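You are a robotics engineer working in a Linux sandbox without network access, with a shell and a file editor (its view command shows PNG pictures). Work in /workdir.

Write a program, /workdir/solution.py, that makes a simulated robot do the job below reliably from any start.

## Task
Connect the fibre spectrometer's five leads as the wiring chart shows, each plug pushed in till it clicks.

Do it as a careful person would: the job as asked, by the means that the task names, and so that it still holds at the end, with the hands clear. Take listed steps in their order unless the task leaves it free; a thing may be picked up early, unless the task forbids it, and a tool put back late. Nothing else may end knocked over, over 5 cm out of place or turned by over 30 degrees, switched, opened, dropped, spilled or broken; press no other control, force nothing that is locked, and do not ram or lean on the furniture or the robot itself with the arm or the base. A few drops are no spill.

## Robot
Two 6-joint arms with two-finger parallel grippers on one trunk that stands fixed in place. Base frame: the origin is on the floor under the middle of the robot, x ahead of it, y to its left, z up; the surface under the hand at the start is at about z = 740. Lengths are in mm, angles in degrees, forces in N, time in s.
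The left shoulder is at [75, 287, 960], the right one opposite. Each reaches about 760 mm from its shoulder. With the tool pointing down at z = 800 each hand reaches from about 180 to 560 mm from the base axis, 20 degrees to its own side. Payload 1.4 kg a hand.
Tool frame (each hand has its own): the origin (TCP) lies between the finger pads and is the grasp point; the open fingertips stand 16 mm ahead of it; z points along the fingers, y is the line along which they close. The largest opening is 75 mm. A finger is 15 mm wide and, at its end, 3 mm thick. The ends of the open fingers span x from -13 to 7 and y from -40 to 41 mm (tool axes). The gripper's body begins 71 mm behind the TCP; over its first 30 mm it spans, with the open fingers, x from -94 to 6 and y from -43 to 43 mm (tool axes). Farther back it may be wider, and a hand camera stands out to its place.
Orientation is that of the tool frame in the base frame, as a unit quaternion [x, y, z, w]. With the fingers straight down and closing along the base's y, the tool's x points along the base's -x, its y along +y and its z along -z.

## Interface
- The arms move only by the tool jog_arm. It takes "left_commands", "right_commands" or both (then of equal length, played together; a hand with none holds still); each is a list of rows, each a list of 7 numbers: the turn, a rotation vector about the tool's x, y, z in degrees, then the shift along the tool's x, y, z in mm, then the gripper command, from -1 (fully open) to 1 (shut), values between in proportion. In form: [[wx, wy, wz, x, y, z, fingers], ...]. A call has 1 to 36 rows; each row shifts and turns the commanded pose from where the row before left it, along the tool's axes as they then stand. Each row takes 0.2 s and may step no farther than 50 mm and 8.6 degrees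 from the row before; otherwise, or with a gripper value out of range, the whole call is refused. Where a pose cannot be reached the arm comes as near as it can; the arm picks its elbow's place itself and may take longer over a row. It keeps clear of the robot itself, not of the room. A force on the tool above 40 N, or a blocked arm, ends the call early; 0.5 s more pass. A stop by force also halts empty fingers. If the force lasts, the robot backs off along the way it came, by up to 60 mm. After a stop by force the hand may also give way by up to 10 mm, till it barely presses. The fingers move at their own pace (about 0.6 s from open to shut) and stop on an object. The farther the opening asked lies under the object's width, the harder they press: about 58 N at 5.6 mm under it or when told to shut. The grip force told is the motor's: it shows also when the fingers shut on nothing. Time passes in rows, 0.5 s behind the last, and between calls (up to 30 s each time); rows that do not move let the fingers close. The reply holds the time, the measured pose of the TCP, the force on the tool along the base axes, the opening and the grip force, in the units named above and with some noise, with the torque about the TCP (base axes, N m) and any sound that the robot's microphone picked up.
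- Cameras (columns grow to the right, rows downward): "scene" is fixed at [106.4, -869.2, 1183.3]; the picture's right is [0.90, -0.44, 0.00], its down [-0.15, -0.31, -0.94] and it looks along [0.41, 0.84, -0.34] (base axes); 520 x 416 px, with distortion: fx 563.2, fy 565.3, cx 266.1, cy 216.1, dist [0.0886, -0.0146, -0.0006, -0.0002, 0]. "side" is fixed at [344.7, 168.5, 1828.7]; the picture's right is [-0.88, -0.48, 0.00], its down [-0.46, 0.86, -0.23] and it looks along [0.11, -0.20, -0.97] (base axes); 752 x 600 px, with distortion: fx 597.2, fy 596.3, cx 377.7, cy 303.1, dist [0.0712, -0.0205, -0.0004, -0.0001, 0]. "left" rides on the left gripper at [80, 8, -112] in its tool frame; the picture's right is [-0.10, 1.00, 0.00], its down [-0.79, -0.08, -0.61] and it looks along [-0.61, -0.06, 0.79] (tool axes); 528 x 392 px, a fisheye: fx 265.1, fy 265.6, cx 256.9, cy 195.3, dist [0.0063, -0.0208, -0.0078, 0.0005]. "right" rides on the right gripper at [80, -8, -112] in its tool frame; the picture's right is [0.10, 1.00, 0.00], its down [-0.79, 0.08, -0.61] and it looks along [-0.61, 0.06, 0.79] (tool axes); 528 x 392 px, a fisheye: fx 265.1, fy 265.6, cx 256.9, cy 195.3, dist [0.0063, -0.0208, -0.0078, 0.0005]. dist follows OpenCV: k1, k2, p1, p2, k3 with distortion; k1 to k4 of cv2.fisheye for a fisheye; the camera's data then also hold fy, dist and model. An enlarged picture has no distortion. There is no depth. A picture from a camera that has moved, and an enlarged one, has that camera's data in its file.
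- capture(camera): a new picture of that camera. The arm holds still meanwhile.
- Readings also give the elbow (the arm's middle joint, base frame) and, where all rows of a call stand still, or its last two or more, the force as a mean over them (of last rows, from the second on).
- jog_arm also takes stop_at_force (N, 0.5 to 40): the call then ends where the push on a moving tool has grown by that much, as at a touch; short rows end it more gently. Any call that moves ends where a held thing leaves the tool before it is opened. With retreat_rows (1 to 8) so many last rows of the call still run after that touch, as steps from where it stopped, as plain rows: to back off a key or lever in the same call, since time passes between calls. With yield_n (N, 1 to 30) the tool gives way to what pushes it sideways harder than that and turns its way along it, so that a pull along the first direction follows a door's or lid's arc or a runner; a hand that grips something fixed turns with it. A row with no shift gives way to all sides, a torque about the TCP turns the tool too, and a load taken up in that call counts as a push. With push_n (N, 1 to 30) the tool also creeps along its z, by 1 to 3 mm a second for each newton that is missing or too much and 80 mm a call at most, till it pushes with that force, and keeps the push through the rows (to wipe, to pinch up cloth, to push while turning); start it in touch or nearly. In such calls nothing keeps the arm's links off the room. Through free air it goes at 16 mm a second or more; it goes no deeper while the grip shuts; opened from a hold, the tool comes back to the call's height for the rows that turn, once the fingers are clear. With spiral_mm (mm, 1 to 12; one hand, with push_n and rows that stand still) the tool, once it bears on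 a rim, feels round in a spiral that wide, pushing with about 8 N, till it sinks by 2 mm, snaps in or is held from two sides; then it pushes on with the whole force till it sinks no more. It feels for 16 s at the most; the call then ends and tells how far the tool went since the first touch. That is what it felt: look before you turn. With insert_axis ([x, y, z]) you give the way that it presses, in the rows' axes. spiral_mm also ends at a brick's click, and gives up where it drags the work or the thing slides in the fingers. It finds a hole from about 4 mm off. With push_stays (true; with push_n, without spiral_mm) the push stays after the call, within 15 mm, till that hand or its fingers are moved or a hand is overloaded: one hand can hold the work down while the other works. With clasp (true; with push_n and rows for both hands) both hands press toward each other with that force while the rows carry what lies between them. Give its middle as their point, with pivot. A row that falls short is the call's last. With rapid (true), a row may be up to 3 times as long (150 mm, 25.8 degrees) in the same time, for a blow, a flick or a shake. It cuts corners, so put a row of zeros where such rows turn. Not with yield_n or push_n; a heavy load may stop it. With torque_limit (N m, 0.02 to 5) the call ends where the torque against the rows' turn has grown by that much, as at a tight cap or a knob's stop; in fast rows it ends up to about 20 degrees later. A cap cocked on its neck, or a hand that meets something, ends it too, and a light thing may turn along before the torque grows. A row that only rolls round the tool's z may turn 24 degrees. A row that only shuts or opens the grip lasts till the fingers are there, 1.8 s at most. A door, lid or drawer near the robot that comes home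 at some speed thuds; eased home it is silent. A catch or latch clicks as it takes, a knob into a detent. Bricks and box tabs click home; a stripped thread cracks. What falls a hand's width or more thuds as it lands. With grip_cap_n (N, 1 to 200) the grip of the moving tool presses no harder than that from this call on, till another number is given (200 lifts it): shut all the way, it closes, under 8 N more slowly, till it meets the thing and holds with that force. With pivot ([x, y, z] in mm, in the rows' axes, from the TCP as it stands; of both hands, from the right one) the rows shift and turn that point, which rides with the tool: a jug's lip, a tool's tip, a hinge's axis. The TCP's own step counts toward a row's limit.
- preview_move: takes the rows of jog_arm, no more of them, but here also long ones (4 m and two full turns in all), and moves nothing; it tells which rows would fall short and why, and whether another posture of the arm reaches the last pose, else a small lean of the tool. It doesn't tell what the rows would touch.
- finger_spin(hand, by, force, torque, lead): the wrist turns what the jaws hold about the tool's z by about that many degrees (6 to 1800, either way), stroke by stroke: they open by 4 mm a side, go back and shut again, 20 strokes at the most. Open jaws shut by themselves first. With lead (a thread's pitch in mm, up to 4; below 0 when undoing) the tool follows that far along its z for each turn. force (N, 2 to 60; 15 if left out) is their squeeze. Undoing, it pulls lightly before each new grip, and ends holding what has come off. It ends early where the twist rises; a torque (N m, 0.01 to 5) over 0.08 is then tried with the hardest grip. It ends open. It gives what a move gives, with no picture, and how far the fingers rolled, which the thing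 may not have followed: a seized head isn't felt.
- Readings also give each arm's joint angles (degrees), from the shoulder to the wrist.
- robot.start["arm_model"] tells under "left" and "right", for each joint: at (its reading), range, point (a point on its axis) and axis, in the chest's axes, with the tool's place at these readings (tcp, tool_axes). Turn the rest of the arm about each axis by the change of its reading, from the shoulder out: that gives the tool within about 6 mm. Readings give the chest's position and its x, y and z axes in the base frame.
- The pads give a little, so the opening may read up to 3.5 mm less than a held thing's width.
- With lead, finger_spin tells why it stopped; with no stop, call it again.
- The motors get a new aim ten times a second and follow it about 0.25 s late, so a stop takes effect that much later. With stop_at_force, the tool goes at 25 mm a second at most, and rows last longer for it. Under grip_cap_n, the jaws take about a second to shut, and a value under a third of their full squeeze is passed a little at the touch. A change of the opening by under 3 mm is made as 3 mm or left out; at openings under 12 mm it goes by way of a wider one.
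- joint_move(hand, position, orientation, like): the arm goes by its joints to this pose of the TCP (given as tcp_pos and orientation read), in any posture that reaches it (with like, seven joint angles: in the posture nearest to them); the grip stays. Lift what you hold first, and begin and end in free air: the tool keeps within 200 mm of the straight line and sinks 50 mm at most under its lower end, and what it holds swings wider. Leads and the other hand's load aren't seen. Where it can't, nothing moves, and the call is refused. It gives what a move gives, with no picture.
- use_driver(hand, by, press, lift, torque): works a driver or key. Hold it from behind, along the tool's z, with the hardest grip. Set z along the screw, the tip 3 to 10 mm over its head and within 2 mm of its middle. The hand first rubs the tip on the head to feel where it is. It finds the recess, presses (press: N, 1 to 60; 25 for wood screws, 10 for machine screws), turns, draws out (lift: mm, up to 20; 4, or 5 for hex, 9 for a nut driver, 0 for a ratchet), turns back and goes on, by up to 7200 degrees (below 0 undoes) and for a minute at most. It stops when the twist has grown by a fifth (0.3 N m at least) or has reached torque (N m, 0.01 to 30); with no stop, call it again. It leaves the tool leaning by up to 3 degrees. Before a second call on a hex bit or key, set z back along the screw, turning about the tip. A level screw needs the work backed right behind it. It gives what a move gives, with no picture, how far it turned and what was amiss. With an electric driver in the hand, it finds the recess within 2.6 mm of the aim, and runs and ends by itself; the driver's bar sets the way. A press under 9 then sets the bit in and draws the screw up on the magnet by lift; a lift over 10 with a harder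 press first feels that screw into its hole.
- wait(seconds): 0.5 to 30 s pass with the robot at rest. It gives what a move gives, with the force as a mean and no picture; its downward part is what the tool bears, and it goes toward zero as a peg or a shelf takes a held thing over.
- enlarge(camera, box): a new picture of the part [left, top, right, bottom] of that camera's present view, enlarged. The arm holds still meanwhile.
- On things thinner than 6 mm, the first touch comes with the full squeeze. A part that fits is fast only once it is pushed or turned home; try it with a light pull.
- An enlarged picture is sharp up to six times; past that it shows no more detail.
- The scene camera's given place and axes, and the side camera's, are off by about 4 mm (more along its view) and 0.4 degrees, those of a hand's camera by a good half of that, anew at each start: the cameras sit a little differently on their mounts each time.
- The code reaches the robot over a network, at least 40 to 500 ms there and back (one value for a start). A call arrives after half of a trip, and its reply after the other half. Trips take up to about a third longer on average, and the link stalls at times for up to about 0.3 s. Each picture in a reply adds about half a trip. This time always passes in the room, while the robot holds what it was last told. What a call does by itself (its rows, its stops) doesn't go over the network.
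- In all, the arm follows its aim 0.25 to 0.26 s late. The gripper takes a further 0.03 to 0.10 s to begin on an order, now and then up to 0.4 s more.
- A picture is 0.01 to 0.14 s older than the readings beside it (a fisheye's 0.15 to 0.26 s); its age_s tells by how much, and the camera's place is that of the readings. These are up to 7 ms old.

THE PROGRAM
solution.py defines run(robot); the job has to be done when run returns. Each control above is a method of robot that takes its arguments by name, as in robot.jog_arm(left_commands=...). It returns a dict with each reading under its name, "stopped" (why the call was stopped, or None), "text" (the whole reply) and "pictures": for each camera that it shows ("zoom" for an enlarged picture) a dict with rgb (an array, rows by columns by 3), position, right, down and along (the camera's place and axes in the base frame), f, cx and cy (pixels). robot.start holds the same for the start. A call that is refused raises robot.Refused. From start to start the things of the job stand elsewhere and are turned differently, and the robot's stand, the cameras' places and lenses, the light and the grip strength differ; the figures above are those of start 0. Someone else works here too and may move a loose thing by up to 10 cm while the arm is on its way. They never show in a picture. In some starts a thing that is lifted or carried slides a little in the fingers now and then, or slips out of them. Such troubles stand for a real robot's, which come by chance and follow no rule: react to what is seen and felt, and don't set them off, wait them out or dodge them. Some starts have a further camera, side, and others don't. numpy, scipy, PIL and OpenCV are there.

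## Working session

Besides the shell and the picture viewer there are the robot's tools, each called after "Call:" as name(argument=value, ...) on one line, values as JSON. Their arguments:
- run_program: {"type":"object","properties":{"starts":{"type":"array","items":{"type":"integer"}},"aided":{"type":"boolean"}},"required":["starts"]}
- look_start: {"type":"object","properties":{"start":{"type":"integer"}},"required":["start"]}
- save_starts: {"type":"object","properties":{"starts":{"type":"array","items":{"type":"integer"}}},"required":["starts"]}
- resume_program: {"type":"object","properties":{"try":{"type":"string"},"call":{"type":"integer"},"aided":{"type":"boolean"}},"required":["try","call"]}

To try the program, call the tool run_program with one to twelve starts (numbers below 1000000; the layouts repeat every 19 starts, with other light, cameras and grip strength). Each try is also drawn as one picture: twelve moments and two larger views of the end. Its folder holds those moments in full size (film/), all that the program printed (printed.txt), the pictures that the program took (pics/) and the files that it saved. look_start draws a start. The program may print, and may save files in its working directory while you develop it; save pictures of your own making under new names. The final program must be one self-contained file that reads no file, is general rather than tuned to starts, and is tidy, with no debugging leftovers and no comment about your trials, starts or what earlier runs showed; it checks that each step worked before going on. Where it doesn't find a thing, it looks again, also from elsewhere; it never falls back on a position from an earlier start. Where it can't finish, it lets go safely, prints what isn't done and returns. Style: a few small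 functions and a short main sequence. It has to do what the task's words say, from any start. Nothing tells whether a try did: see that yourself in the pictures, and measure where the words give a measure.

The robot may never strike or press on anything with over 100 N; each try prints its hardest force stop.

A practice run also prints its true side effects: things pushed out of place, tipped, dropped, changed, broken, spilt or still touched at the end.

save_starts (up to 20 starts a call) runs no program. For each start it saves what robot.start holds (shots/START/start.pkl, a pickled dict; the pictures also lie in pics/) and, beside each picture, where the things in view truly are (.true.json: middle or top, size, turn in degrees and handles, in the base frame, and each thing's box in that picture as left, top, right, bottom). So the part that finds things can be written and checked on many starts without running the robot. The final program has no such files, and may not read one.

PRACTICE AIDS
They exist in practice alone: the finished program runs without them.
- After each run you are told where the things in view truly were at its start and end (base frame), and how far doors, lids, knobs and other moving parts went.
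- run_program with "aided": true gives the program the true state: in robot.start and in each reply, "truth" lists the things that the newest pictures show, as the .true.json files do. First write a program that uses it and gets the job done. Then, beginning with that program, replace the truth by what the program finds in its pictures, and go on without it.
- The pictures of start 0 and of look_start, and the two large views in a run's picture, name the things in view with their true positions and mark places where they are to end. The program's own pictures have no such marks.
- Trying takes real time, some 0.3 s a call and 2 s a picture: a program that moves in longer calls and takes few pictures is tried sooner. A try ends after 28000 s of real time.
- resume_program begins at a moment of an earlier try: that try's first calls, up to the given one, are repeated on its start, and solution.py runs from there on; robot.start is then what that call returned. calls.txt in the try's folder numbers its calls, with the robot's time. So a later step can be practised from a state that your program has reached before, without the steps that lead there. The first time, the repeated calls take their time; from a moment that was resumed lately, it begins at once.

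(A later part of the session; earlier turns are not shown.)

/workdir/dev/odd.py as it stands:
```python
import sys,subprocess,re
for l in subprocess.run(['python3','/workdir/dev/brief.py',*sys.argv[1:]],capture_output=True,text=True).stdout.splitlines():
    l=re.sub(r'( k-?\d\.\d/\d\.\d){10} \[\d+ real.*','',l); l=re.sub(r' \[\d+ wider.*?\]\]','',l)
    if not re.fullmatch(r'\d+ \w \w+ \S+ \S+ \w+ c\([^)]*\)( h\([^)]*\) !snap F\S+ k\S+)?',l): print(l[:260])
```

```bash
cd /workdir; cp -r src src_v5; python3 dev/odd.py 026_start79 026_start77 026_start90 026_start76 026_start78 026_start81 026_start82 026_start85 026_start86 026_start88 026_start91 026_start94 | sed -E 's/\[[0-9]+ lay \[ ?([-0-9.]+) +([-0-9.]+).*\] ([0-9.]+) (-?[0-9]+)\]/>(\1,\2) \3 \4/'
```

```text
026_start79
132 r red (-16,-449,-15) G46,0,0 SHIFT c(0,-0,0 1.0) >(-60.,-449.27) 0 0
160 r blue (-104,-306,-15) G30,0,0 SHIFT c(2,-0,-0 0.9) >(-120.,-335.42) 0 0
355 r green (-101,-230,29) G30,0,0 SHIFT c(3,1,-1 1.0) >(-60.,-264.76) 0 0
380 r green (-61,-268,-7) G30,0,0 SHIFT c(2,0,-0 1.0) >(-120.,-163.58) 0 0
407 r blue (-142,-269,-46) G30,0,0 SHIFT c(2,-1,1 0.9) >(-140.,-276.77) 0 0
434 r blue (-132,-278,-38) G30,0,0 SHIFT c(1,-1,0 0.9) >(-140.,-281.43) 0 0
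516 l orange (-161,38,-33) G46,0,0 LIGHT P0.8 c(2,0,0 1.0) !None stopped in row 1 (left hand): the force on the tool pas [526 FAILED the left arm could not finish a move] k-
689 r green (-39,-176,18) G46,8,0 SYNC P1.4 c(4,-0,1 1.0) h(1,1.6,2 0.4) h(1,1.6,2 0.4) h(1,1.6,2 0.4) >(-60.,-157.82) 0 0 [708 FAILED the green plug has slipped] k-
724 r green (-41,-165,39) G46,8,-10 SYNC P0.6 c(2,-1,0 1.0) h(2,1.4,-2 0.6) !snap F15@1.0(-20,4) k0.1/1.0
802 l orange (-207,-59,-22) G34,0,0 IN c(1,0,-1 1.0) h(1,-0.4,-1 0.6) F21@-0.0(-31,2) k-1.6/1.0
850 l orange (-16,-150,0) G46,4,0 IN h(1,0.5,-0 0.6) !snap F24@0.2(-27,3) k0.0/1.0
918 l orange (-152,47,19) G46,4,0 LIGHT P1.0 c(2,0,-0 0.9) h(0,1.1,4 0.4) h(0,1.1,4 0.3) h(0,1.1,4 0.3) >(-140.,3.27) 0 0 [941 FAILED the orange plug has slipped] k-
026_start77
130 r blue (-80,-300,12) G30,0,0 SHIFT c(1,0,0 1.0) >(-100.,-332.45) 0 0
160 r blue (-98,-331,-3) G30,0,0 SHIFT P1.3 c(2,-1,-0 1.0) >(-100.,-348.02) 0 0
190 r blue (-96,-348,-5) G30,0,0 SHIFT P1.2 c(1,-1,-0 1.0) >(-100.,-336.26) 0 0
226 r green (-184,-303,-20) G30,0,0 SHIFT P1.0 c(4,-0,0 0.8) >(-80.,-261.33) 0 0
509 r red (-44,-488,-16) G46,0,0 DATA c(1,-0,0 1.0) h(2,1.0,-21 0.4) h(2,1.9,-24 0.4) F18@-6.7(-22,4) h(-1,4.7,-9 0.4) h(-0,1.8,-3 0.6) F15@-8.9(-21,3) h(-0,2.5,-7 0.5) >(-60.,-488.99) 0 0 [581 FAILED the red plug sits askew in the fingers] k-
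717 r blue (-58,-393,7) G46,4,0 FIBRE P0.9 c(2,0,0 0.8) h(2,-1.2,3 0.6) F6@-12.4(-9,3) h(-0,0.0,-0 0.6) F12@-12.6(-18,5) h(0,-0.0,-0 0.5) F0@-12.4(-4,1) h(0,-0.1,0 0.6) F27@-5.2(-32,9) k-8.0/1.0
828 r blue (-22,-355,-0) G46,4,0 FIBRE h(2,-1.0,-4 0.7) !snap F21@0.2(-28,8) k1.3/1.0
880 r green (-84,-250,-24) G46,0,0 SYNC c(3,-1,0 0.7) h(1,0.8,1 0.6) F6@-10.3(-10,3) h(-0,-1.6,4 0.5) !snap F24@2.3(-30,8) k-0.6/0.8
951 r blue (-23,-303,38) G46,0,-35 SHIFT P1.4 c(-2,-1,-4 0.8) [961 FAILED the fingers did not close on the blue plug alone]
971 r blue (-54,-337,-53) G40,0,0 OUT P1.9 c(3,1,-1 0.8) h(1,5.5,-9 0.5) F24@-2.0(-28,6) k-1.9/0.9
1021 l blue (-16,-204,0) G60,-3,0 OUT !snap F12@0.1(-19,6) k-0.2/0.9 k1.5/0.7 k1.3/0.9 k-0.1/1.0 k-0.2/0.9 k-0.4/0.8 k-0.3/0.8 k-0.5/1.0 k-0.1/1.0 k-3.2/0.5 k-3.2/0.4 k-3.2/1.0 k-0.0/0.9
1095 r red (-17,-409,-4) G46,4,0 DATA !pop h(2,0.1,-3 0.6) !snap F21@1.0(-24,3) k-0.1/1.0
026_start90
131 r blue (-61,-242,7) G30,0,0 SHIFT c(2,1,-0 1.0) >(-60.,-283.33) 0 0
155 r green (-87,-201,24) G30,0,0 SHIFT P1.1 c(2,1,-0 1.0) >(-140.,-169.99) 0 0
192 l orange (-40,-82,-5) G46,0,0 SHIFT c(0,-0,0 1.0) >(-120.,-36.09) 0 0
432 r blue (-83,-264,-33) G30,0,0 SHIFT c(2,-0,0 0.9) >(-60.,-234.3) 0 0
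458 r blue (-58,-233,-11) G30,0,0 SHIFT c(2,-0,0 0.9) >(-60.,-238.86) 0 0
483 r blue (-61,-238,-14) G46,0,0 SHIFT c(2,-0,-0 1.0) >(-60.,-241.29) 0 0
508 r green (-59,-187,19) G30,0,0 SHIFT P1.2 c(2,1,-0 1.0) >(-60.,-183.29) 0 0
535 r blue (-65,-227,-22) G30,0,-20 SHIFT P0.3 c(0,-1,0 1.0) >(-60.,-216.01) 0 0
563 r green (-54,-189,5) G30,30,0 SHIFT P1.4
594 l blue (-95,-208,-1) G30,60,0 SHIFT P0.9 [604 FAILED the left arm could not finish a move]
634 l green (-139,-198,17) G10,8,-35 SHIFT P2.0 c(-0,0,-1 1.0) >(-120.,-168.49) 0 0
811 l blue (-88,-180,-6) G30,0,-35 SHIFT P1.0 c(-0,-1,-0 0.7) >(-80.,-212.34) 0 0
867 l blue (-79,-211,-17) G46,4,0 OUT P0.4 c(1,-0,0 1.0) h(-1,0.6,4 0.7) !snap F18@-0.1(-25,5) k-0.1/1.0
914 l green (-50,-135,60) G46,0,-10 SYNC P1.2 c(-1,0,-0 1.0) h(2,0.3,-0 0.8) !snap F15@0.8(-21,3) k0.1/1.0
964 l orange (-120,-36,4) G46,0,0 IN P0.4 c(0,-1,0 1.0) h(-1,1.2,0 0.7) !snap F24@0.1(-32,8) k-0.5/1.0
026_start76
130 r blue (-103,-284,23) G30,0,0 SHIFT c(1,1,-0 0.9) >(-140.,-324.68) 0 0
162 r red (-47,-421,-7) G30,0,0 SHIFT c(0,0,-0 1.0) >(-60.,-435.36) 0 0
291 l green (-57,-120,11) G46,0,0 SHUTTER c(0,-0,-0 1.0) h(0,0.5,-1 0.8) F27@1.2(-32,6) k0.1/1.0
344 l green (-14,-55,0) G60,-3,0 SHUTTER F30@-0.4(-34,6) k0.1/1.0
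445 l black (-31,16,10) G46,0,0 SHIFT c(3,-1,-1 0.9) >(-60.,75.3) 0 0
473 l black (-56,77,30) G30,0,0 SHIFT c(3,-1,-0 0.9) >(-60.,86.15) 0 0
499 l black (-57,86,35) G30,0,0 SHIFT c(4,-1,1 0.8) >(-60.,90.38) 0 0
527 l black (-57,91,32) G46,0,0 SHIFT c(1,-0,1 0.9) >(-60.,93.17) 0 0
609 r blue (-64,-376,12) G46,0,0 FIBRE P0.3 c(2,0,-0 1.0) h(-1,-0.2,1 0.7) !snap F18@1.3(-23,4) k0.2/1.0
717 l black (-56,94,30) G30,0,-20 SHIFT c(1,-1,-0 0.8) >(-60.,94.52) 0 0
749 l orange (-156,-62,1) G46,0,0 IN P0.4 c(2,-0,-0 0.8) h(0,-0.1,-1 0.7) !snap F18@2.7(-21,3) k0.4/1.0
799 l orange (-154,40,42) G46,0,0 LIGHT P1.0 c(1,0,0 0.9) h(2,-0.7,-1 0.7) !snap F18@2.4(-26,7) k0.3/1.0
845 l black (-51,94,32) G46,0,-10 POWER c(-3,0,-3 0.7) h(-1,-0.2,4 0.4) h(-1,-0.1,2 0.4) h(-1,-0.1,2 0.4) >(-60.,94.52) 0 0 [864 FAILED the black plug has slipped] k-2.5/0.1
026_start78
130 r blue (-72,-330,16) G30,0,0 SHIFT P0.4 c(0,0,-0 0.9) >(-140.,-382.75) 0 0
165 l orange (-34,91,1) G46,0,0 SHIFT c(1,0,-0 1.0) >(-60.,45.65) 0 0
193 r green (-69,-196,-0) G30,0,0 SHIFT c(1,0,-0 1.0) >(-120.,-147.67) 0 0
224 r blue (-138,-385,4) G30,0,0 SHIFT c(1,-0,-0 0.9) >(-100.,-289.85) 0 0
256 r blue (-100,-290,12) G30,0,0 SHIFT c(2,0,-0 0.9) >(-140.,-382.68) 0 0
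296 r red (-195,-429,-23) G46,0,0 DATA P0.3 c(1,1,-0 1.0) h(-0,-0.0,-1 0.7) !snap F21@1.6(-30,8) k0.3/1.0
350 r red (-159,-344,35) G30,0,0 SHIFT P0.6 c(2,0,-0 1.0) >(-140.,-416.95) 0 0
674 l orange (-32,-5,1) G46,0,0 IN c(0,0,-0 1.0) h(-2,0.2,-1 0.8) F15@-12.9(-23,9) h(-0,0.0,-0 0.7) !snap F18@-0.3(-22,5) k-0.2/1.0
796 l black (-121,109,8) G46,0,0 POWER c(1,0,0 1.0) h(0,0.8,-1 0.7) F21@-0.5(-19,1) k-2.4/0.9
843 l black (-16,55,-0) G60,-3,0 POWER !snap F18@0.3(-25,9) k0.1/0.9
026_start81
140 r blue (-33,-312,-1) G30,0,0 SHIFT c(1,-0,-0 1.0) >(-60.,-358.46) 0 0
171 l black (-146,89,38) G30,0,0 SHIFT P1.1 c(2,-0,-0 0.9) >(-140.,52.02) 0 0
205 r blue (-35,-408,-1) G30,0,0 SHIFT P0.5 c(1,0,-0 1.0) >(-80.,-481.66) 0 0
233 l green (-72,-114,13) G46,0,0 SHUTTER c(1,-0,0 1.0) h(0,0.3,-1 0.7) F24@0.9(-28,7) k0.1/1.0
284 l green (-14,-55,-0) G60,-3,0 SHUTTER F21@-0.0(-32,10) k-0.2/1.0
375 l orange (-66,95,33) G30,0,0 SHIFT P0.4 c(0,0,0 1.0) >(-60.,7.27) 0 0
651 r blue (-81,-478,-30) G30,0,0 SHIFT P0.5 c(1,-1,0 1.0) >(-80.,-376.43) 0 0
026_start82
140 l orange (-133,-76,-3) G30,0,0 SHIFT c(2,-0,-0 0.8) >(-120.,-33.07) 0 0
171 l blue (-82,-304,20) G30,0,0 SHIFT c(1,-0,0 1.0) >(-120.,-334.4) 0 0
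419 l black (-175,115,-16) G46,0,0 POWER c(1,0,-0 0.9) h(2,0.3,-1 0.6) F21@1.2(-16,-4) k-1.7/0.8
467 l black (-16,55,0) G60,-3,0 POWER !snap F6@-1.0(-15,7) k-1.1/0.8
504 l black (-146,206,27) G46,0,-10 OUT c(-7,1,-2 0.9) h(-1,-0.6,2 0.4) h(-0,-0.6,2 0.4) F15@-12.1(-22,9) h(-0,0.2,-0 0.4) h(-0,0.2,-0 0.4) h(-0,0.2,-0 0.4) >(-140.,202.85) 0 0 [559 FAILED the black plug has slipped] k-3.0/0.1
786 l black (-127,203,23) G40,0,0 OUT c(2,0,0 1.0) h(1,0.1,-1 0.6) F21@-0.1(-19,-1) k-2.1/0.7
834 l black (-16,160,0) G46,4,0 OUT h(2,0.1,-2 0.6) !snap F21@2.4(-25,6) k1.7/0.8
026_start85
134 r blue (-80,-377,9) G30,0,0 SHIFT c(1,-0,-0 1.0) >(-120.,-386.) 0 0
169 r blue (-120,-387,9) G30,0,0 SHIFT c(1,-0,0 0.9) >(-140.,-371.17) 0 0
203 r blue (-95,-282,9) G30,0,0 SHIFT c(2,1,0 0.9) >(-100.,-183.71) 0 0
230 l orange (-71,-53,14) G30,0,0 SHIFT c(-1,0,-0 1.0) >(-120.,-21.48) 0 0
260 r red (-167,-416,4) G46,0,0 DATA c(2,0,-0 1.0) h(-2,0.2,0 0.7) F12@-8.1(-14,5) h(0,-0.1,-0 0.7) F24@-1.8(-15,-8) k-2.6/1.0
333 r red (-17,-520,0) G60,-3,0 DATA !snap F12@0.3(-20,7) k0.3/1.0
367 r blue (-132,-373,-5) G30,0,0 SHIFT P0.4 c(2,-0,-0 1.0) >(-140.,-284.07) 0 0
406 r red (-197,-274,71) G30,0,0 SHIFT P1.0 c(2,-0,-0 1.0) >(-120.,-362.16) 0 0
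026_start86
130 l black (-39,116,36) G30,0,0 SHIFT c(4,-1,1 0.8) >(-60.,125.66) 0 0
159 l black (-59,129,16) G30,0,0 SHIFT P1.2 c(2,0,0 1.0) >(-60.,132.06) 0 0
190 l black (-61,133,21) G30,0,0 SHIFT c(3,-0,-0 1.0) >(-60.,134.1) 0 0
221 l orange (-113,86,18) G30,0,0 SHIFT P1.0 c(-0,0,0 0.9) >(-60.,42.85) 0 0
249 r blue (-38,-267,-35) G30,0,0 SHIFT c(2,0,-1 0.9) >(-60.,-236.22) 0 0
026_start88
122 l orange (-96,-78,-16) G30,0,0 SHIFT c(1,-0,-0 1.0) >(-140.,-34.08) 0 0
439 l blue (-77,-328,-24) G46,0,0 OUT P0.3 c(2,-0,0 1.0) h(-2,0.5,-0 0.7) !snap F21@0.7(-30,8) k-0.1/1.0
026_start91
157 r blue (-28,-240,2) G46,0,0 SHIFT c(2,1,1 0.8) >(-60.,-262.62) 0 0
191 r blue (-60,-264,-10) G30,0,0 SHIFT c(2,-0,0 0.9) >(-60.,-274.73) 0 0
226 r blue (-61,-275,-7) G30,0,0 SHIFT c(2,-0,-0 0.9) >(-60.,-279.86) 0 0
262 r green (-73,-191,32) G30,0,0 SHIFT P1.1 c(4,1,0 0.9) >(-60.,-205.01) 0 0
303 r blue (-58,-278,-14) G46,0,0 SHIFT c(4,0,1 0.8) >(-60.,-281.34) 0 0
337 r green (-64,-211,23) G30,0,0 SHIFT P1.1 c(3,1,-0 0.9) >(-60.,-235.26) 0 0
371 r red (-62,-460,-17) G46,0,0 DATA c(1,-0,0 1.0) h(-0,0.1,-0 0.7) F24@-4.8(-13,-12) h(-0,-0.1,0 0.7) !snap F18@0.4(-22,4) k0.1/1.0
760 l green (-111,-99,25) G34,4,10 SHUTTER c(2,1,-0 0.9) h(-1,4.2,-8 0.5) >(-60.,-97.21) 0 0 [784 FAILED the green plug sits askew in the fingers] k-
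810 r green (-57,-236,7) G46,0,0 SHIFT P1.1 c(1,1,0 0.8) >(-60.,-167.57) 0 0
858 r blue (-57,-277,-28) G30,0,-20 SHIFT c(1,-1,0 1.0) >(-60.,-240.82) 0 0
917 r blue (-59,-242,-5) G46,0,-20 SHIFT c(-1,-0,-0 1.0) >(-60.,-243.43) 0 0
966 r green (-67,-182,28) G30,0,-20 SHIFT P1.1 c(1,0,0 1.0) >(-60.,-180.5) 0 0
1074 r green (-59,-184,14) G46,0,-10 SYNC P1.1 c(3,-1,-2 0.7) h(-2,0.2,-0 0.7) !snap F15@1.9(-22,7) k0.1/0.9
1249 r green (-57,-93,29) G46,0,-10 SHUTTER P0.4 c(1,-1,-3 0.7) h(-0,0.5,-1 0.7) !snap F15@2.1(-23,7) k-0.1/1.0
026_start94
135 l green (-116,-135,-22) G30,0,0 SHIFT P1.1 c(2,-1,1 1.0) >(-80.,-135.04) 0 0
164 l green (-82,-136,-6) G30,0,0 SHIFT P0.7 c(2,0,-0 1.0) >(-80.,-135.72) 0 0
193 l green (-81,-137,-4) G30,0,0 SHIFT P0.7 c(1,0,0 1.0) >(-80.,-135.81) 0 0
222 l green (-81,-138,-8) G46,0,0 SHIFT P0.8 c(0,-0,-0 1.0) >(-80.,-136.54) 0 0
585 r blue (-69,-190,1) G30,0,0 SHIFT c(3,1,-0 1.0) >(-60.,-257.25) 0 0
622 r green (-153,-225,-21) G40,0,0 SYNC c(1,0,-0 1.0) h(0,1.2,-4 0.6) F21@-3.3(-23,1) k-4.7/1.0
670 r green (-19,-300,-0) G60,-3,0 SYNC !snap F18@-0.2(-27,9) k-0.1/1.0
757 l green (-79,-138,20) G40,0,0 SHUTTER c(2,-1,-0 1.0) h(1,1.4,-4 0.6) F21@-3.3(-21,3) k-4.0/1.0
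805 l green (-18,-55,-1) G60,-3,0 SHUTTER !snap F15@0.2(-24,8) k0.2/1.0
842 l orange (-189,-85,-41) G46,0,0 IN P0.4 c(1,0,-0 1.0) h(0,-0.1,-1 0.7) !snap F15@2.8(-23,5) k0.0/1.0
```

```bash
cd /workdir && wc -l src/* && cat src/10_core.py src/40_arm.py
```

```text
  144 src/10_core.py
  115 src/20_row.py
  206 src/30_plug.py
  258 src/40_arm.py
  146 src/50_survey.py
  207 src/60_plan.py
  206 src/70_hands.py
   75 src/80_run.py
 1357 total
"""Connects the fibre spectrometer's five leads as the wiring chart shows.

The units are screwed down in one row, so their fronts serve as the reference for everything. The row frame has
its origin on the bench under the LIGHT socket, x into the units, y to the left and z up. Each hand camera finds
its own pose in that frame, and with it the error of its arm's readings. Lengths are in mm, angles in degrees.
"""
from collections import Counter, namedtuple
from contextlib import suppress
from functools import cache
from itertools import islice, product

import cv2
import numpy as np
from numpy.linalg import inv, norm
from scipy import ndimage
from scipy.spatial.transform import Rotation

Unit = namedtuple("Unit", "left right height colour")
Socket = namedtuple("Socket", "colour name y")

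UNITS = [Unit(222, 126, 75, (50, 50, 48)), Unit(83, -83, 100, (50, 70, 115)), Unit(-123, -231, 85, (135, 135, 130)),
         Unit(-272, -438, 80, (68, 70, 72)), Unit(-480, -588, 75, (108, 110, 112))]
CHART = [Socket("black", "power unit OUT", 160), Socket("black", "light source POWER", 55),
         Socket("orange", "light source LIGHT", 0), Socket("orange", "sample sphere IN", -150),
         Socket("green", "light source SHUTTER", -55), Socket("green", "spectrometer SYNC", -299.2),
         Socket("blue", "sample sphere OUT", -205), Socket("blue", "spectrometer FIBRE", -355),
         Socket("red", "spectrometer DATA", -410), Socket("red", "mini computer DATA", -520)]
HOLES = {"black": (6.8, 6.8, 3.4), "orange": (4.8, 4.8, 2.4), "green": (13.5, 9.5, 0), "blue": (4.8, 4.8, 2.4),
         "red": (13.5, 6, 0)}
SOCKET_Z = 40
BENCH_Z = 740


class Failed(Exception):
    """A step did not work."""


# ---------------------------------------------------------------- geometry

def frame(shift=(0, 0, 0), turn=(0, 0, 0)):
    """The pose with this origin and rotation vector."""
    pose = np.eye(4)
    pose[:3, :3] = cv2.Rodrigues(np.radians(np.array(turn, float)))[0]
    pose[:3, 3] = shift
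    return pose


def from_axes(origin, axes):
    return frame(origin, Rotation.from_matrix(np.transpose(axes)).as_rotvec(degrees=True))


def nudge(six):
    return frame(six[:3], six[3:])


def between(a, b):
    """The nudge that takes pose a to pose b."""
    step = inv(a) @ b
    return np.r_[step[:3, 3], Rotation.from_matrix(step[:3, :3]).as_rotvec(degrees=True)]


def place(pose, points):
    return np.asarray(points, float) @ pose[:3, :3].T + pose[:3, 3]


def tool_pose(point, lean, yaw=0):
    """The tool at this point, its fingers leaning forward from straight down."""
    return frame(point, (0, 0, yaw)) @ frame(turn=(0, 180 - lean, 0))


def jacobian(function, x):
    base = function(x)
    return np.stack([(function(x + step) - base) * 100 for step in np.eye(len(x)) / 100], -1)


def fit(misfit, covariance, scales, start=0):
    """Robust least squares with a prior about zero; misfit gives one row per measurement, in sigmas."""
    x, prior = np.zeros(len(covariance)) + start, inv(covariance)
    for scale in scales:
        error, slope = misfit(x), jacobian(misfit, x)
        weight = 1 / (1 + (error ** 2).sum(1) / scale ** 2)
        information = prior + np.einsum("n,nki,nkj->ij", weight, slope, slope)
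        x = x - np.linalg.solve(information, prior @ x + np.einsum("n,nki,nk->i", weight, slope, error))
    return x, inv(information)


def lattice(centre, right, down, width, height, pitch):
    """Points that cover a rectangle like the pixels of a picture."""
    across, along = (np.arange(-round(size / 2 / pitch), round(size / 2 / pitch) + 1) * pitch
                     for size in (width, height))
    return np.add(centre, across[None, :, None] * right + along[:, None, None] * down)


def lookup(image, pixels):
    return cv2.remap(image, pixels.astype(np.float32), None, cv2.INTER_LINEAR, borderMode=cv2.BORDER_REPLICATE)


def peak_offset(before, at, after):
    return (before - after) / (2 * np.minimum(before - 2 * at + after, -1e-9))


def best_match(image, pattern):
    """How well a pattern matches, and where: in pixels to the right of and below the middle of the image."""
    match = cv2.matchTemplate(image, pattern, cv2.TM_CCOEFF_NORMED)
    _, best, _, (column, row) = cv2.minMaxLoc(match)
    if not (0 < row < match.shape[0] - 1 and 0 < column < match.shape[1] - 1):
        return 0, 0, 0
    return (best, column + peak_offset(*match[row, column - 1:column + 2]) - match.shape[1] // 2,
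            row + peak_offset(*match[row - 1:row + 2, column]) - match.shape[0] // 2)


class View:
    """A hand camera's picture, with the pose of the camera and the arm's readings at the time."""

    def __init__(self, picture, tool=None, angles=None, white=1):
        self.rgb = picture["rgb"].astype(np.float32)
        self.tool, self.angles, self.white = tool, angles, white
        self.focal = np.array([picture["f"], picture.get("fy", picture["f"])])
        self.fisheye = picture["dist"] if picture.get("model") == "fisheye" else None
        self.centre = np.array([picture["cx"], picture["cy"]]) - (0 if self.fisheye is None else 0.5)
        self.pose = from_axes(picture["position"], [picture[axis] for axis in ("right", "down", "along")])

    def pixels(self, points, pose=None):
        local = place(inv(self.pose if pose is None else pose), points)
        if self.fisheye is None:
            return local[..., :2] / np.maximum(local[..., 2:], 1) * self.focal + self.centre
        radius = norm(local[..., :2], axis=-1, keepdims=True) + 1e-9
        angle = np.minimum(np.arctan2(radius, local[..., 2:]), 1.4)
        bent = angle + sum(k * angle ** (2 * i + 3) for i, k in enumerate(self.fisheye))
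        return local[..., :2] / radius * bent * self.focal + self.centre

    def scale(self, point):
        """Pixels to the mm at this point."""
        return self.focal[0] / norm(point - self.pose[:3, 3])

    def shows(self, points):
        pixels = self.pixels(points)
        inside = ((pixels > 1) & (pixels < np.subtract(self.rgb.shape[1::-1], 2))).all(-1)
        return inside & (norm((pixels - self.centre) / self.focal, axis=-1) < (9 if self.fisheye is None else 0.88))

    def sample(self, points):
        return lookup(self.rgb, self.pixels(points))


# ---------------------------------------------------------------- the arms

FINGERTIP = np.array([5., 0, 16])  # midway between the tips' lower corners, in the tool frame
WIDE_OPEN = 75


class Arm:
    """One arm: moves it in the row frame and keeps an estimate of how its readings are off.

    The estimate has six joint offsets, six numbers for the base in the row frame, and six for the play that is
    left over at the hand, which is forgotten as the hand moves on.
    """
    JOINTS = [0, 1, 3, 4, 5, 6]
    STIFFNESS = np.array([3300, 6400, 6300, 232, 200, 230])  # N mm a degree
    PLAY = np.diag([0] * 12 + [1.5, 2, 1.5, 0.4, 0.3, 0.4]) ** 2
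    DOUBT = np.diag([1.5, 1.5, 1.5, 3, 3, 3, 40, 40, 8, 0.7, 1, 3] + [0] * 6) ** 2 + PLAY

    def __init__(self, robot, side, marks):
        self.robot, self.side, self.marks = robot, side, marks
        self.sign = 1 if side == "left" else -1
        self.reply = robot.start
        model = robot.start["arm_model"][side]
        self.chest = frame(robot.start["chest position"])
        self.axes, self.points, self.zero, self.limits = (np.array(model[key])[self.JOINTS]
                                                          for key in ("axis", "point", "at", "range"))
        self.tool = from_axes(model["tcp"], model["tool_axes"])
        self.command, self.opening, self.sounds, self.at_rest = self.reading(), WIDE_OPEN, "", True
        self.lens = View(robot.start["pictures"][side])
        self.mount = inv(self.reading()) @ self.lens.pose
        self.white = np.ones(3, np.float32)
        self.seat = np.eye(4)
        self.base = np.eye(4)
        self.errors = np.zeros(18)
        self.covariance = self.DOUBT

    def call(self, control, **arguments):
        try:
            reply = getattr(self.robot, control)(**arguments)
        except self.robot.Refused as refusal:
            raise Failed(f"{control} was refused ({refusal})") from refusal
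        self.sounds += str(reply.get("heard") or "")
        if reply.get("heard") or reply.get("stopped"): log('!!', reply.get("heard"), reply.get("stopped"))  # DEV
        return reply

    def read(self, name):
        return np.array(self.reply[f"{self.side}_{name}"])

    def reading(self):
        return frame(self.read("tcp_pos"), Rotation.from_quat(self.read("orientation")).as_rotvec(degrees=True))

    def angles(self):
        return self.read("joint angles")[self.JOINTS]

    def forward(self, angles):
        pose = self.chest
        for axis, point, angle in zip(self.axes, self.points, angles - self.zero):
            turn = frame(point, axis * angle)
            turn[:3, 3] -= turn[:3, :3] @ point
            pose = pose @ turn
        return pose @ self.tool

    def inverse(self, pose):
        """The joint angles that come nearest to a pose in the base frame."""
        angles = np.array([10., 25, 110, 10, 90, 0])
        for _ in range(25):
            def miss(trial):
                return between(pose, self.forward(trial)) * [1, 1, 1, 4, 4, 4]
            slope = jacobian(miss, angles)
            step = np.linalg.solve(slope.T @ slope + 0.02 * np.eye(6), slope.T @ miss(angles))
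            angles = np.clip(angles - step * min(1, 25 / (norm(step) + 1e-9)), *self.limits.T)
            if norm(step) < 0.05:
                break
        return angles

    def correction(self, angles, errors):
        """What takes a read pose to the true one in the row frame, apart from the play."""
        return self.base @ nudge(errors[6:12]) @ self.forward(angles + errors[:6]) @ inv(self.forward(angles))

    def pose(self):
        """The true pose of the tool."""
        return self.correction(self.angles(), self.errors) @ self.reading() @ nudge(self.errors[12:]) @ self.seat

    def reading_for(self, pose):
        """What the readings will be when the tool truly is at this pose."""
        pose = pose @ inv(nudge(self.errors[12:]) @ self.seat)
        reading = inv(self.correction(self.angles(), self.errors)) @ pose
        return inv(self.correction(self.inverse(reading), self.errors)) @ pose

    def row(self, step):
        return [*step[3:].tolist(), *step[:3].tolist(), 1 - 2 * float(self.opening) / WIDE_OPEN]

    def reaches(self, pose):
        """Whether the arm gets there with its elbow well bent, and clear of the trunk."""
        reading = self.reading_for(pose)
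        angles, rows = self.inverse(reading), {f"{self.side}_commands": [self.row(between(self.command, reading))]}
        return (norm(between(reading, self.forward(angles))) < 1 and angles[2] > 50
                and abs(self.limits - angles[:, None]).min() > 4
                and (reading[0, 3] > 380 or "robot's body" not in self.call("preview_move", **rows)["text"]))

    def give(self, point, force):
        """How far the command has to lead the tool for it to exert a force at a point, both in the tool frame."""
        angles = self.angles()
        here = inv(self.forward(angles))
        levers = np.degrees(jacobian(lambda trial: place(here @ self.forward(trial), point), angles))
        return here @ self.forward(angles + force @ levers / self.STIFFNESS)

    def lead(self, command):
        return norm(between(self.reading(), command)[:3])

    def send(self, *poses, pace=30):
        """Takes the commanded pose through these poses of the base frame, pace mm a row."""
        rows, before = [], self.reading()
        for pose in poses:
            whole = between(self.command, pose)
            for left in range(int(max(norm(whole[:3]) / pace, norm(whole[3:]) / 6)) + 1, 0, -1):
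                step = between(self.command, pose) / left
                rows.append(self.row(step))
                self.command = self.command @ nudge(step)
        rows += [self.row(np.zeros(6))] * 2
        self.at_rest = False
        for first in range(0, len(rows), 36):
            self.reply = self.call("jog_arm", **{f"{self.side}_commands": rows[first:first + 36]})
            if self.reply["stopped"] or "out of reach" in self.reply["text"]:
                self.command = self.reading()
                raise Failed(f"the {self.side} arm could not finish a move")
        self.forget(0.97 * np.exp(-norm(between(before, self.reading()) * [1, 1, 1, 3, 3, 3]) / 150))

    def forget(self, kept):
        fade = np.r_[np.ones(12), np.full(6, kept)]
        self.errors = self.errors * fade
        self.covariance = self.covariance * np.outer(fade, fade) + (1 - kept ** 2) * self.PLAY

    def move(self, *poses, **options):
        self.send(*map(self.reading_for, poses), **options)

    def trim(self, pose, **options):
        """A short move that also makes up for how far the tool trails its command."""
        self.send(self.reading_for(pose) @ inv(self.reading()) @ self.command, **options)

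    def set_fingers(self, opening):
        self.opening = opening
        self.send(self.command)
        return self.read("finger_gap")

    def hover(self, point, lean, yaw=0):
        """Goes to a pose to look from or, if that is out of reach, to one nearer the middle of the arm's range."""
        inward = 1 if place(inv(self.base), point)[0] > 350 or lean < 20 else -1
        for k in inward * np.arange(10):
            pose = tool_pose(point + 8 * k * NEARER, lean + 2 * k, yaw)
            if self.reaches(pose):
                break
        with suppress(Failed):
            self.move(pose)

    def settle(self):
        """Waits in free air till the arm has come to rest."""
        for _ in range(8):
            if not self.at_rest:
                before, self.reply = self.reading(), self.call("wait", seconds=0.5)
                self.at_rest = self.lead(before) < 0.4
        if self.lead(self.command) > 7:  # a stop has reset the command
            log('resync', between(self.reading(), self.command))  # DEV
            self.command = self.reading()

    def picture(self, point=None, half=0):
        """A new view: the whole picture, or an enlargement of half pixels around a point of the tool frame."""
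        if point is None:
            picture = self.call("capture", camera=self.side)["pictures"][self.side]
        else:
            size = np.array(self.lens.rgb.shape[1::-1])
            middle = np.clip(self.lens.pixels(place(self.seat, point), self.mount), half, size - half)
            box = [int(edge) for edge in (*(middle - half), *(middle + half))]
            picture = self.call("enlarge", camera=self.side, box=box)["pictures"]["zoom"]
        view = View(picture, self.reading(), self.angles(), self.white)
        view.pose = inv(self.seat) @ self.mount
        return view

    def hides(self, pixel):
        """Whether a pixel of the whole picture is on or close to one of the wide open fingers."""
        tips = self.lens.pixels(place(self.seat, FINGERTIP + np.outer((0.5, -0.5), WIDE_OPEN * RIGHT)), self.mount)
        return pixel[1] > tips[:, 1].mean() - 20 and not tips[0, 0] + 13 < pixel[0] < tips[1, 0] - 13

    def look(self, point=None, half=0):
        """A new view, registered in the row frame; an enlarged one is centred on a point of that frame."""
        self.settle()
        view = self.picture(None if point is None else place(inv(self.pose()), point), half)
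        if self.register(view) < 3 and point is None:
            self.covariance = self.covariance + 16 * self.PLAY
            log('wider', self.register(view), view.step)  # DEV
            #FINAL self.register(view)
        return view

    def sighted(self):
        """The tool's pose by the camera alone, since the readings miss how the arm bends under a push."""
        view = self.picture()
        on_tool, view.pose = view.pose, self.pose() @ view.pose
        locate(view, self.marks, np.diag([4, 4, 4, 1, 1, 1]) ** 2)
        return view.pose @ inv(on_tool)

    def register(self, view, guess=None):
        """Gives a view its true pose, and learns the arm's errors from it. Tells how many marks were seen."""
        def camera(errors):
            return self.correction(view.angles, errors) @ view.tool @ nudge(errors[12:]) @ self.mount
        view.pose = expected = camera(self.errors)
        slope = jacobian(lambda errors: between(expected, camera(errors)), self.errors)
        prior = slope @ self.covariance @ slope.T
        step, spread, agreeing = locate(view, self.marks, prior, guess)
        view.step, view.spread, view.agreeing = step, spread, agreeing  # DEV
        if agreeing >= 3:
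            gain = self.covariance @ slope.T @ inv(prior)
            self.covariance = self.covariance - gain @ (prior - spread) @ gain.T
            for _ in range(3):
                self.errors = self.errors + gain @ (step - between(expected, camera(self.errors)))
        view.pose = camera(self.errors)
        return agreeing

    def find_row(self, unit, y):
        """Looks for a unit from y, and from beside that if need be, to get the first fix on the row."""
        for aside, x in ((0, 370), (80, 330), (-80, 400), (160, 350), (-160, 350)):
            self.send(tool_pose((x, y + aside, BENCH_Z + 210), 38))
            self.settle()
            view = self.picture()
            view.pose = read = view.tool @ self.mount
            for guess in search_unit(view, unit):
                self.base = frame((*-inv(guess @ inv(read))[:2, 3], -BENCH_Z))
                kept = self.errors, self.covariance
                if self.register(view, guess) >= 4:
                    return
                self.errors, self.covariance = kept
        raise Failed("the units were not found")

    def relearn(self, views):
        """Works the errors out afresh from these views, starting from the present estimate."""
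        self.covariance = self.DOUBT
        for view in views:
            self.forget(0)
            self.register(view)

    def find_fingertips(self):
        """Measures how the open fingers sit before the camera. Tells whether both tips were seen."""
        view, tips = self.picture(FINGERTIP, 85), []
        sight = FINGERTIP - view.pose[:3, 3]
        right, down = np.array([0., 1, 0]), np.array([-sight[2], 0, sight[0]]) / norm(sight)
        for sign in (-1, 1):
            tip = FINGERTIP + right * sign * self.read("finger_gap") / 2
            out, low, _ = np.moveaxis(lattice((0, 0, 0), sign * np.eye(3)[0], np.eye(3)[1], 12, 12, 0.15), -1, 0)
            finger = (low > -0.25) & (out > -0.17 * low) & (out < 2.7 + 0.8 * low)
            best, across, along = best_match(view.sample(lattice(tip, right, down, 26, 26, 0.15)).mean(-1),
                                             cv2.GaussianBlur(-finger.astype(np.float32), (0, 0), 1))
            log('tip', best, across * .15, along * .15)  # DEV
            if best < 0.85:
                return False
            tips.append(tip + 0.15 * (across * right + along * down) - view.pose[:3, 3])
        middle = view.pose[:3, 3] + np.mean(tips, 0) * self.read("finger_gap") / norm(tips[1] - tips[0])
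        self.seat = self.seat @ frame(middle - FINGERTIP)
        return True
```

```bash
cd /workdir && cat src/70_hands.py src/80_run.py
```

```text
# ---------------------------------------------------------------- handling plugs

AIMS = [(0, 0.3), (0, 1.8), (0, -1.5), (1.8, 0.3), (-1.8, 0.3)]  # left of and above the socket, try by try
PUSH = np.array([1, 0, -0.14])  # a little downward, which spares the soft wrist
LONGEST_LEAD = 95  # with its command farther ahead than this, the arm stops as blocked


def holds(arm):
    return arm.opening == 0 and arm.read("finger_gap") > 2


def sideways(arm, colour):
    """Whether the fingers hold a flat plug by its broad faces, so that it can't go in."""
    return arm.read("finger_gap") < SHAPES[colour].width - 3


def grasp(arm, plug, grip, insist):
    """Takes a last look at the plug and shuts the fingers on it. Gives its pose in the tool frame.

    To insist is to go by the look from above alone if the last look shows nothing clear.
    """
    pose, tool = anchor(plug, grip), grip_pose(grip)
    arm.opening = opening_for(plug, grip)
    arm.move(raised(drawn_back(pose @ tool, 40), 100), drawn_back(pose @ tool, 40))
    arm.look()
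    if on_bench(plug) and not on_cable(grip):
        seen, share = plug_close_up(arm.look(middle(plug), 50), plug.colour, plug.pose)
        log('close', between(pose, seen), share, err(plug.colour, seen))  # DEV
        if share > 0.45 and norm(between(pose, graspable(seen)) / (20, 20, 7, 90, 90, 20)) < 1:
            pose = graspable(seen)
        elif not insist:
            raise Failed(f"the {plug.colour} plug is not where it was seen")
    arm.trim(drawn_back(pose @ tool, 20))
    arm.trim(drawn_back(pose @ tool, 7))
    arm.trim(pose @ tool)
    off, gap = between(pose, arm.pose() @ inv(tool)), arm.set_fingers(0)
    log('grasp', off, gap, arm.read('mean force'))  # DEV
    widths = SHAPES[plug.colour].width, PLUG_HEIGHT
    if not any((2 if on_cable(grip) else width - 2.5) < gap < width + 0.7 for width in widths):
        arm.set_fingers(opening_for(plug, grip))
        raise Failed(f"the fingers did not close on the {plug.colour} plug alone")
    return inv(frame(off[:3] * (1, 0, 1)) @ grip_pose(grip._replace(skew=180 * round(grip.skew / 180))))


def let_go(arm):
    """Opens the fingers and draws the hand back and up."""
    if arm.opening == 0:
        arm.set_fingers(max(arm.read("finger_gap"), 10) + 11)
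    pose = drawn_back(arm.pose(), 40)
    arm.move(pose, raised(pose, 125))


def lay_down(step, held, bench):
    """Lowers the held plug onto a free spot, flat, and pointing toward the units as far as the wrist allows."""
    arm, colour, now, boxes = step.arm, step.plug.colour, step.arm.pose() @ held, obstacles(bench, step.plug)
    rolls = np.multiply((55, 40), (-1) ** bench.setbacks[colour]) if sideways(arm, colour) else (0,)
    for _, spot in free_spots(bench.charted(), step.socket):
        if not has_room(arm, lying(spot, 0) @ grip_pose(GRIPS[0]), 28, boxes):
            continue
        for turn, roll in product((0, 0.3, 0.5, 0.7, 1), rolls):
            pose = lying(spot + (0, 0, 1.5 + abs(roll) / 8), turn * heading(now), 0, roll) @ inv(held)
            if has_room(arm, pose, 26, boxes):
                log('lay', spot, turn, roll)  # DEV
                arm.move(raised(arm.pose(), 70), raised(pose, 70), raised(pose, pose[2, 3] + 10))
                arm.trim(pose)
                return
    arm.move(lying((*place(now, PLUG_MIDDLE)[:2], PLUG_HEIGHT / 2 + 3), heading(now)) @ inv(held))


def measure_hold(arm, socket, held):
    """Holds the plug over bare bench, and measures how it sits in the fingers."""
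    for x, aside in (-115, 0), (-135, -25), (-135, 25):
        arm.hover((x, socket.y + aside, 72), 5)
        if not holds(arm):
            break
        pose, share = plug_in_hand(arm.picture(place(held, PLUG_MIDDLE), 42), socket.colour, held)
        log('hand', between(held, pose), share, arm.read('finger_gap'), err(socket.colour, arm.pose() @ pose))  # DEV
        if share > 0.42:
            return pose
    raise Failed(f"the {socket.colour} plug has slipped")


def line_up(arm, socket, held, aim):
    """Brings the plug's nose just before the socket, in ever shorter moves."""
    def before(distance):
        return home(socket) @ frame((-SHAPES[socket.colour].nose - distance, *aim)) @ inv(held)
    arm.move(before(45), before(22))
    arm.look()
    arm.trim(before(14))
    arm.trim(before(9))
    arm.look(home(socket)[:3, 3], 75)
    arm.trim(before(5))
    arm.trim(before(2))


def push_in(arm, socket, held, spot):
    """From this spot before the socket, pushes straight and ever harder till just past the click, then eases off.

    Tells whether the plug sits in the socket.
    """
    nose, trail = SHAPES[socket.colour].nose, inv(arm.reading()) @ arm.command

    def command(ahead, force):
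        pose = home(socket) @ frame(spot - ahead * NEARER) @ inv(held)
        return arm.reading_for(pose) @ trail @ arm.give(held[:3, 3], held[:3, :3] @ PUSH * force)
    for force in range(0, 34, 3):
        if arm.lead(command(2, force)) > LONGEST_LEAD or (force > 15 and spot[0] < 2 - nose) or norm(spot[1:]) > 4:
            break
        clicked = "snap" in arm.sounds
        arm.send(command(2, force), pace=10)
        off = between(home(socket), arm.sighted() @ held)  # DEV
        spot = off[:3]  # DEV
        #FINAL spot = between(home(socket), arm.sighted() @ held)[:3]
        log('F', force, off, arm.read('mean force'), round(arm.lead(arm.command)))  # DEV
        if clicked or norm(arm.read("mean force")) > (24 if "snap" in arm.sounds else 33):
            break
    arm.send(command(0, force / 2), command(0, force / 15), pace=12)
    log('eased', arm.read('mean force'))  # DEV
    return "snap" in arm.sounds or (spot[0] > -nose / 2 and norm(spot[1:]) < 4)


def plug_in(arm, socket, held, boxes):
    if sideways(arm, socket.colour):
        raise Failed(f"the {socket.colour} plug is not flat in the fingers")
    for aim in AIMS:
        held = measure_hold(arm, socket, held)
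        if not has_room(arm, home(socket) @ inv(held), SHAPES[socket.colour].width, boxes, margin=0):
            raise Failed(f"the {socket.colour} plug sits askew in the fingers")
        line_up(arm, socket, held, aim)
        try:
            if push_in(arm, socket, held, (0.5 - SHAPES[socket.colour].nose, *aim)):
                return
        except Failed:
            if "snap" in arm.sounds:
                return
        arm.trim(frame(40 * NEARER) @ arm.pose(), pace=8)
    raise Failed(f"the {socket.colour} plug did not go into {socket.name}")


def pull_out(arm, held):
    """Pulls ever harder till the plug comes out of its socket."""
    for _ in range(7):
        arm.send(arm.command @ arm.give(held[:3, 3], -4 * held[:3, :3] @ PUSH), pace=10)
        if (arm.sighted() @ held)[0, 3] < -6:
            return arm.move(frame(45 * NEARER) @ arm.pose(), pace=10)
    arm.send(arm.reading(), pace=10)
    raise Failed("a plug did not come out")


def carry(step, held, bench):
    """Lifts the plug and plugs it in. If it is only to be shifted or does not go in, lays it down again."""
    arm, plugged = step.arm, False
    try:
        clear = drawn_back(arm.pose(), 40)
        arm.move(clear, raised(clear, 70), pace=15)
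        if not step.shift:
            plug_in(arm, step.socket, held, obstacles(bench, step.plug))
            plugged = True
    finally:
        if holds(arm) and not plugged:
            lay_down(step, held, bench)


def carry_out(step, bench):
    """Takes the plug and plugs it in, pushes it home or shifts it. Whatever happens, the hand ends empty and clear."""
    arm, plug, grip, socket, _ = step
    try:
        held = grasp(arm, plug, grip, insist=bench.setbacks[plug.colour] % 2)
        if on_cable(grip):
            arm.trim(frame((-70, 0, 12)) @ arm.pose(), pace=10)
        elif grip in PUSHING_GRIPS:
            push_in(arm, socket, held, between(home(socket), plug.pose)[:3])
        else:
            if not on_bench(plug):
                pull_out(arm, held)
            carry(step, held, bench)
    finally:
        let_go(arm)


def attempt(step, bench):
    """Carries a step out and looks at what has come of it. A plug that wasn't heard to click gets a second push."""
    arm, plug, _, socket, shift = step
    arm.sounds, worked = "", True
    bench.done.discard(socket)
    bench.note(plug)
    try:
        carry_out(step, bench)
    except Failed as reason:
        log('FAILED', reason)  # DEV
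        print(f"Trying again: {reason}.")
        worked = False
    bench.take(plug)
    y = (arm.pose() @ frame((0, 0, 50)))[1, 3]
    if shift:
        bench.shifts[socket] += 1
        worked &= bench.shifts[socket] < 3
    else:
        if "snap" in arm.sounds or (worked and not on_bench(plug)):
            bench.done.add(socket)
        bench.check(arm, socket)
    if socket not in bench.done:
        bench.setbacks[plug.colour] += not (worked and on_bench(plug))
        bench.survey(arm, y)


# ---------------------------------------------------------------- the job

def search(arms, bench, socket):
    """Looks for a socket's plug: strip by strip, from a little elsewhere each time, and in the socket itself."""
    bench.searches += 1
    for y in sorted(np.arange(250, -700, -STRIP) + 40 * (bench.searches % 3 - 1), key=lambda y: abs(y - socket.y)):
        bench.survey(nearer_arm(arms, y), y, lean=bench.searches % 2 * 10)
        if all(other.colour != socket.colour for other in bench.missing()):
            return
    for other in bench.open_sockets(socket.colour):
        bench.check(nearer_arm(arms, other.y), other)


def advance(arms, bench):
    """Chooses a step, looks afresh at its plug, and carries it out."""
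    seen, sought = [], set()
    for _ in range(5):
        for socket in bench.missing():
            if socket.colour not in sought:
                sought.add(socket.colour)
                search(arms, bench, socket)
        step = choose(arms, bench)
        if step is None:
            bench.setbacks["search"] += 1
            bench.loose = []
            raise Failed("no plug was found that could be taken")
        make_way(arms, step.arm)
        if not on_bench(step.plug) or any(plug is step.plug for plug in seen):
            break
        seen += bench.survey(step.arm, middle(step.plug)[1])
    log('STEP', step.arm.side, step.plug.colour, middle(step.plug), heading(step.plug.pose), step.grip, None if step.shift else step.socket)  # DEV
    attempt(step, bench)


def get_bearings(arms, bench):
    left, right = arms
    calibrate(make_way(arms, left), UNITS[1], 180)
    for y in range(250, -200, -STRIP):
        bench.survey(left, y)
    calibrate(make_way(arms, right), UNITS[3], place(inv(left.base), (0, -355, 0))[1])
    for y in range(-625, -200, STRIP):
        bench.survey(right, y)


def connect_all(arms, bench):
    for _ in range(4 * len(CHART)):
        try:
            if bench.open_sockets():
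                advance(arms, bench)
            else:
                for socket in sorted(CHART, key=lambda socket: -socket.y):
                    bench.check(nearer_arm(arms, socket.y), socket)
                if not bench.open_sockets():
                    return
        except Failed as reason:
            log('FAILED', reason)  # DEV
            print(f"Trying again: {reason}.")
        if max(bench.setbacks.values(), default=0) > 6:
            return


def run(robot):
    marks, bench = known_marks(), Bench()
    arms = [Arm(robot, side, marks) for side in ("left", "right")]
    try:
        get_bearings(arms, bench)
        connect_all(arms, bench)
    except Failed as reason:
        print(f"Stopped: {reason}.")
    for arm in arms:
        with suppress(Failed):
            park(arm)
    for socket in bench.open_sockets():
        print(f"Not done: the {socket.colour} plug is not in {socket.name}.")
    print(f"{len(bench.done)} of {len(CHART)} plugs are in.")
```

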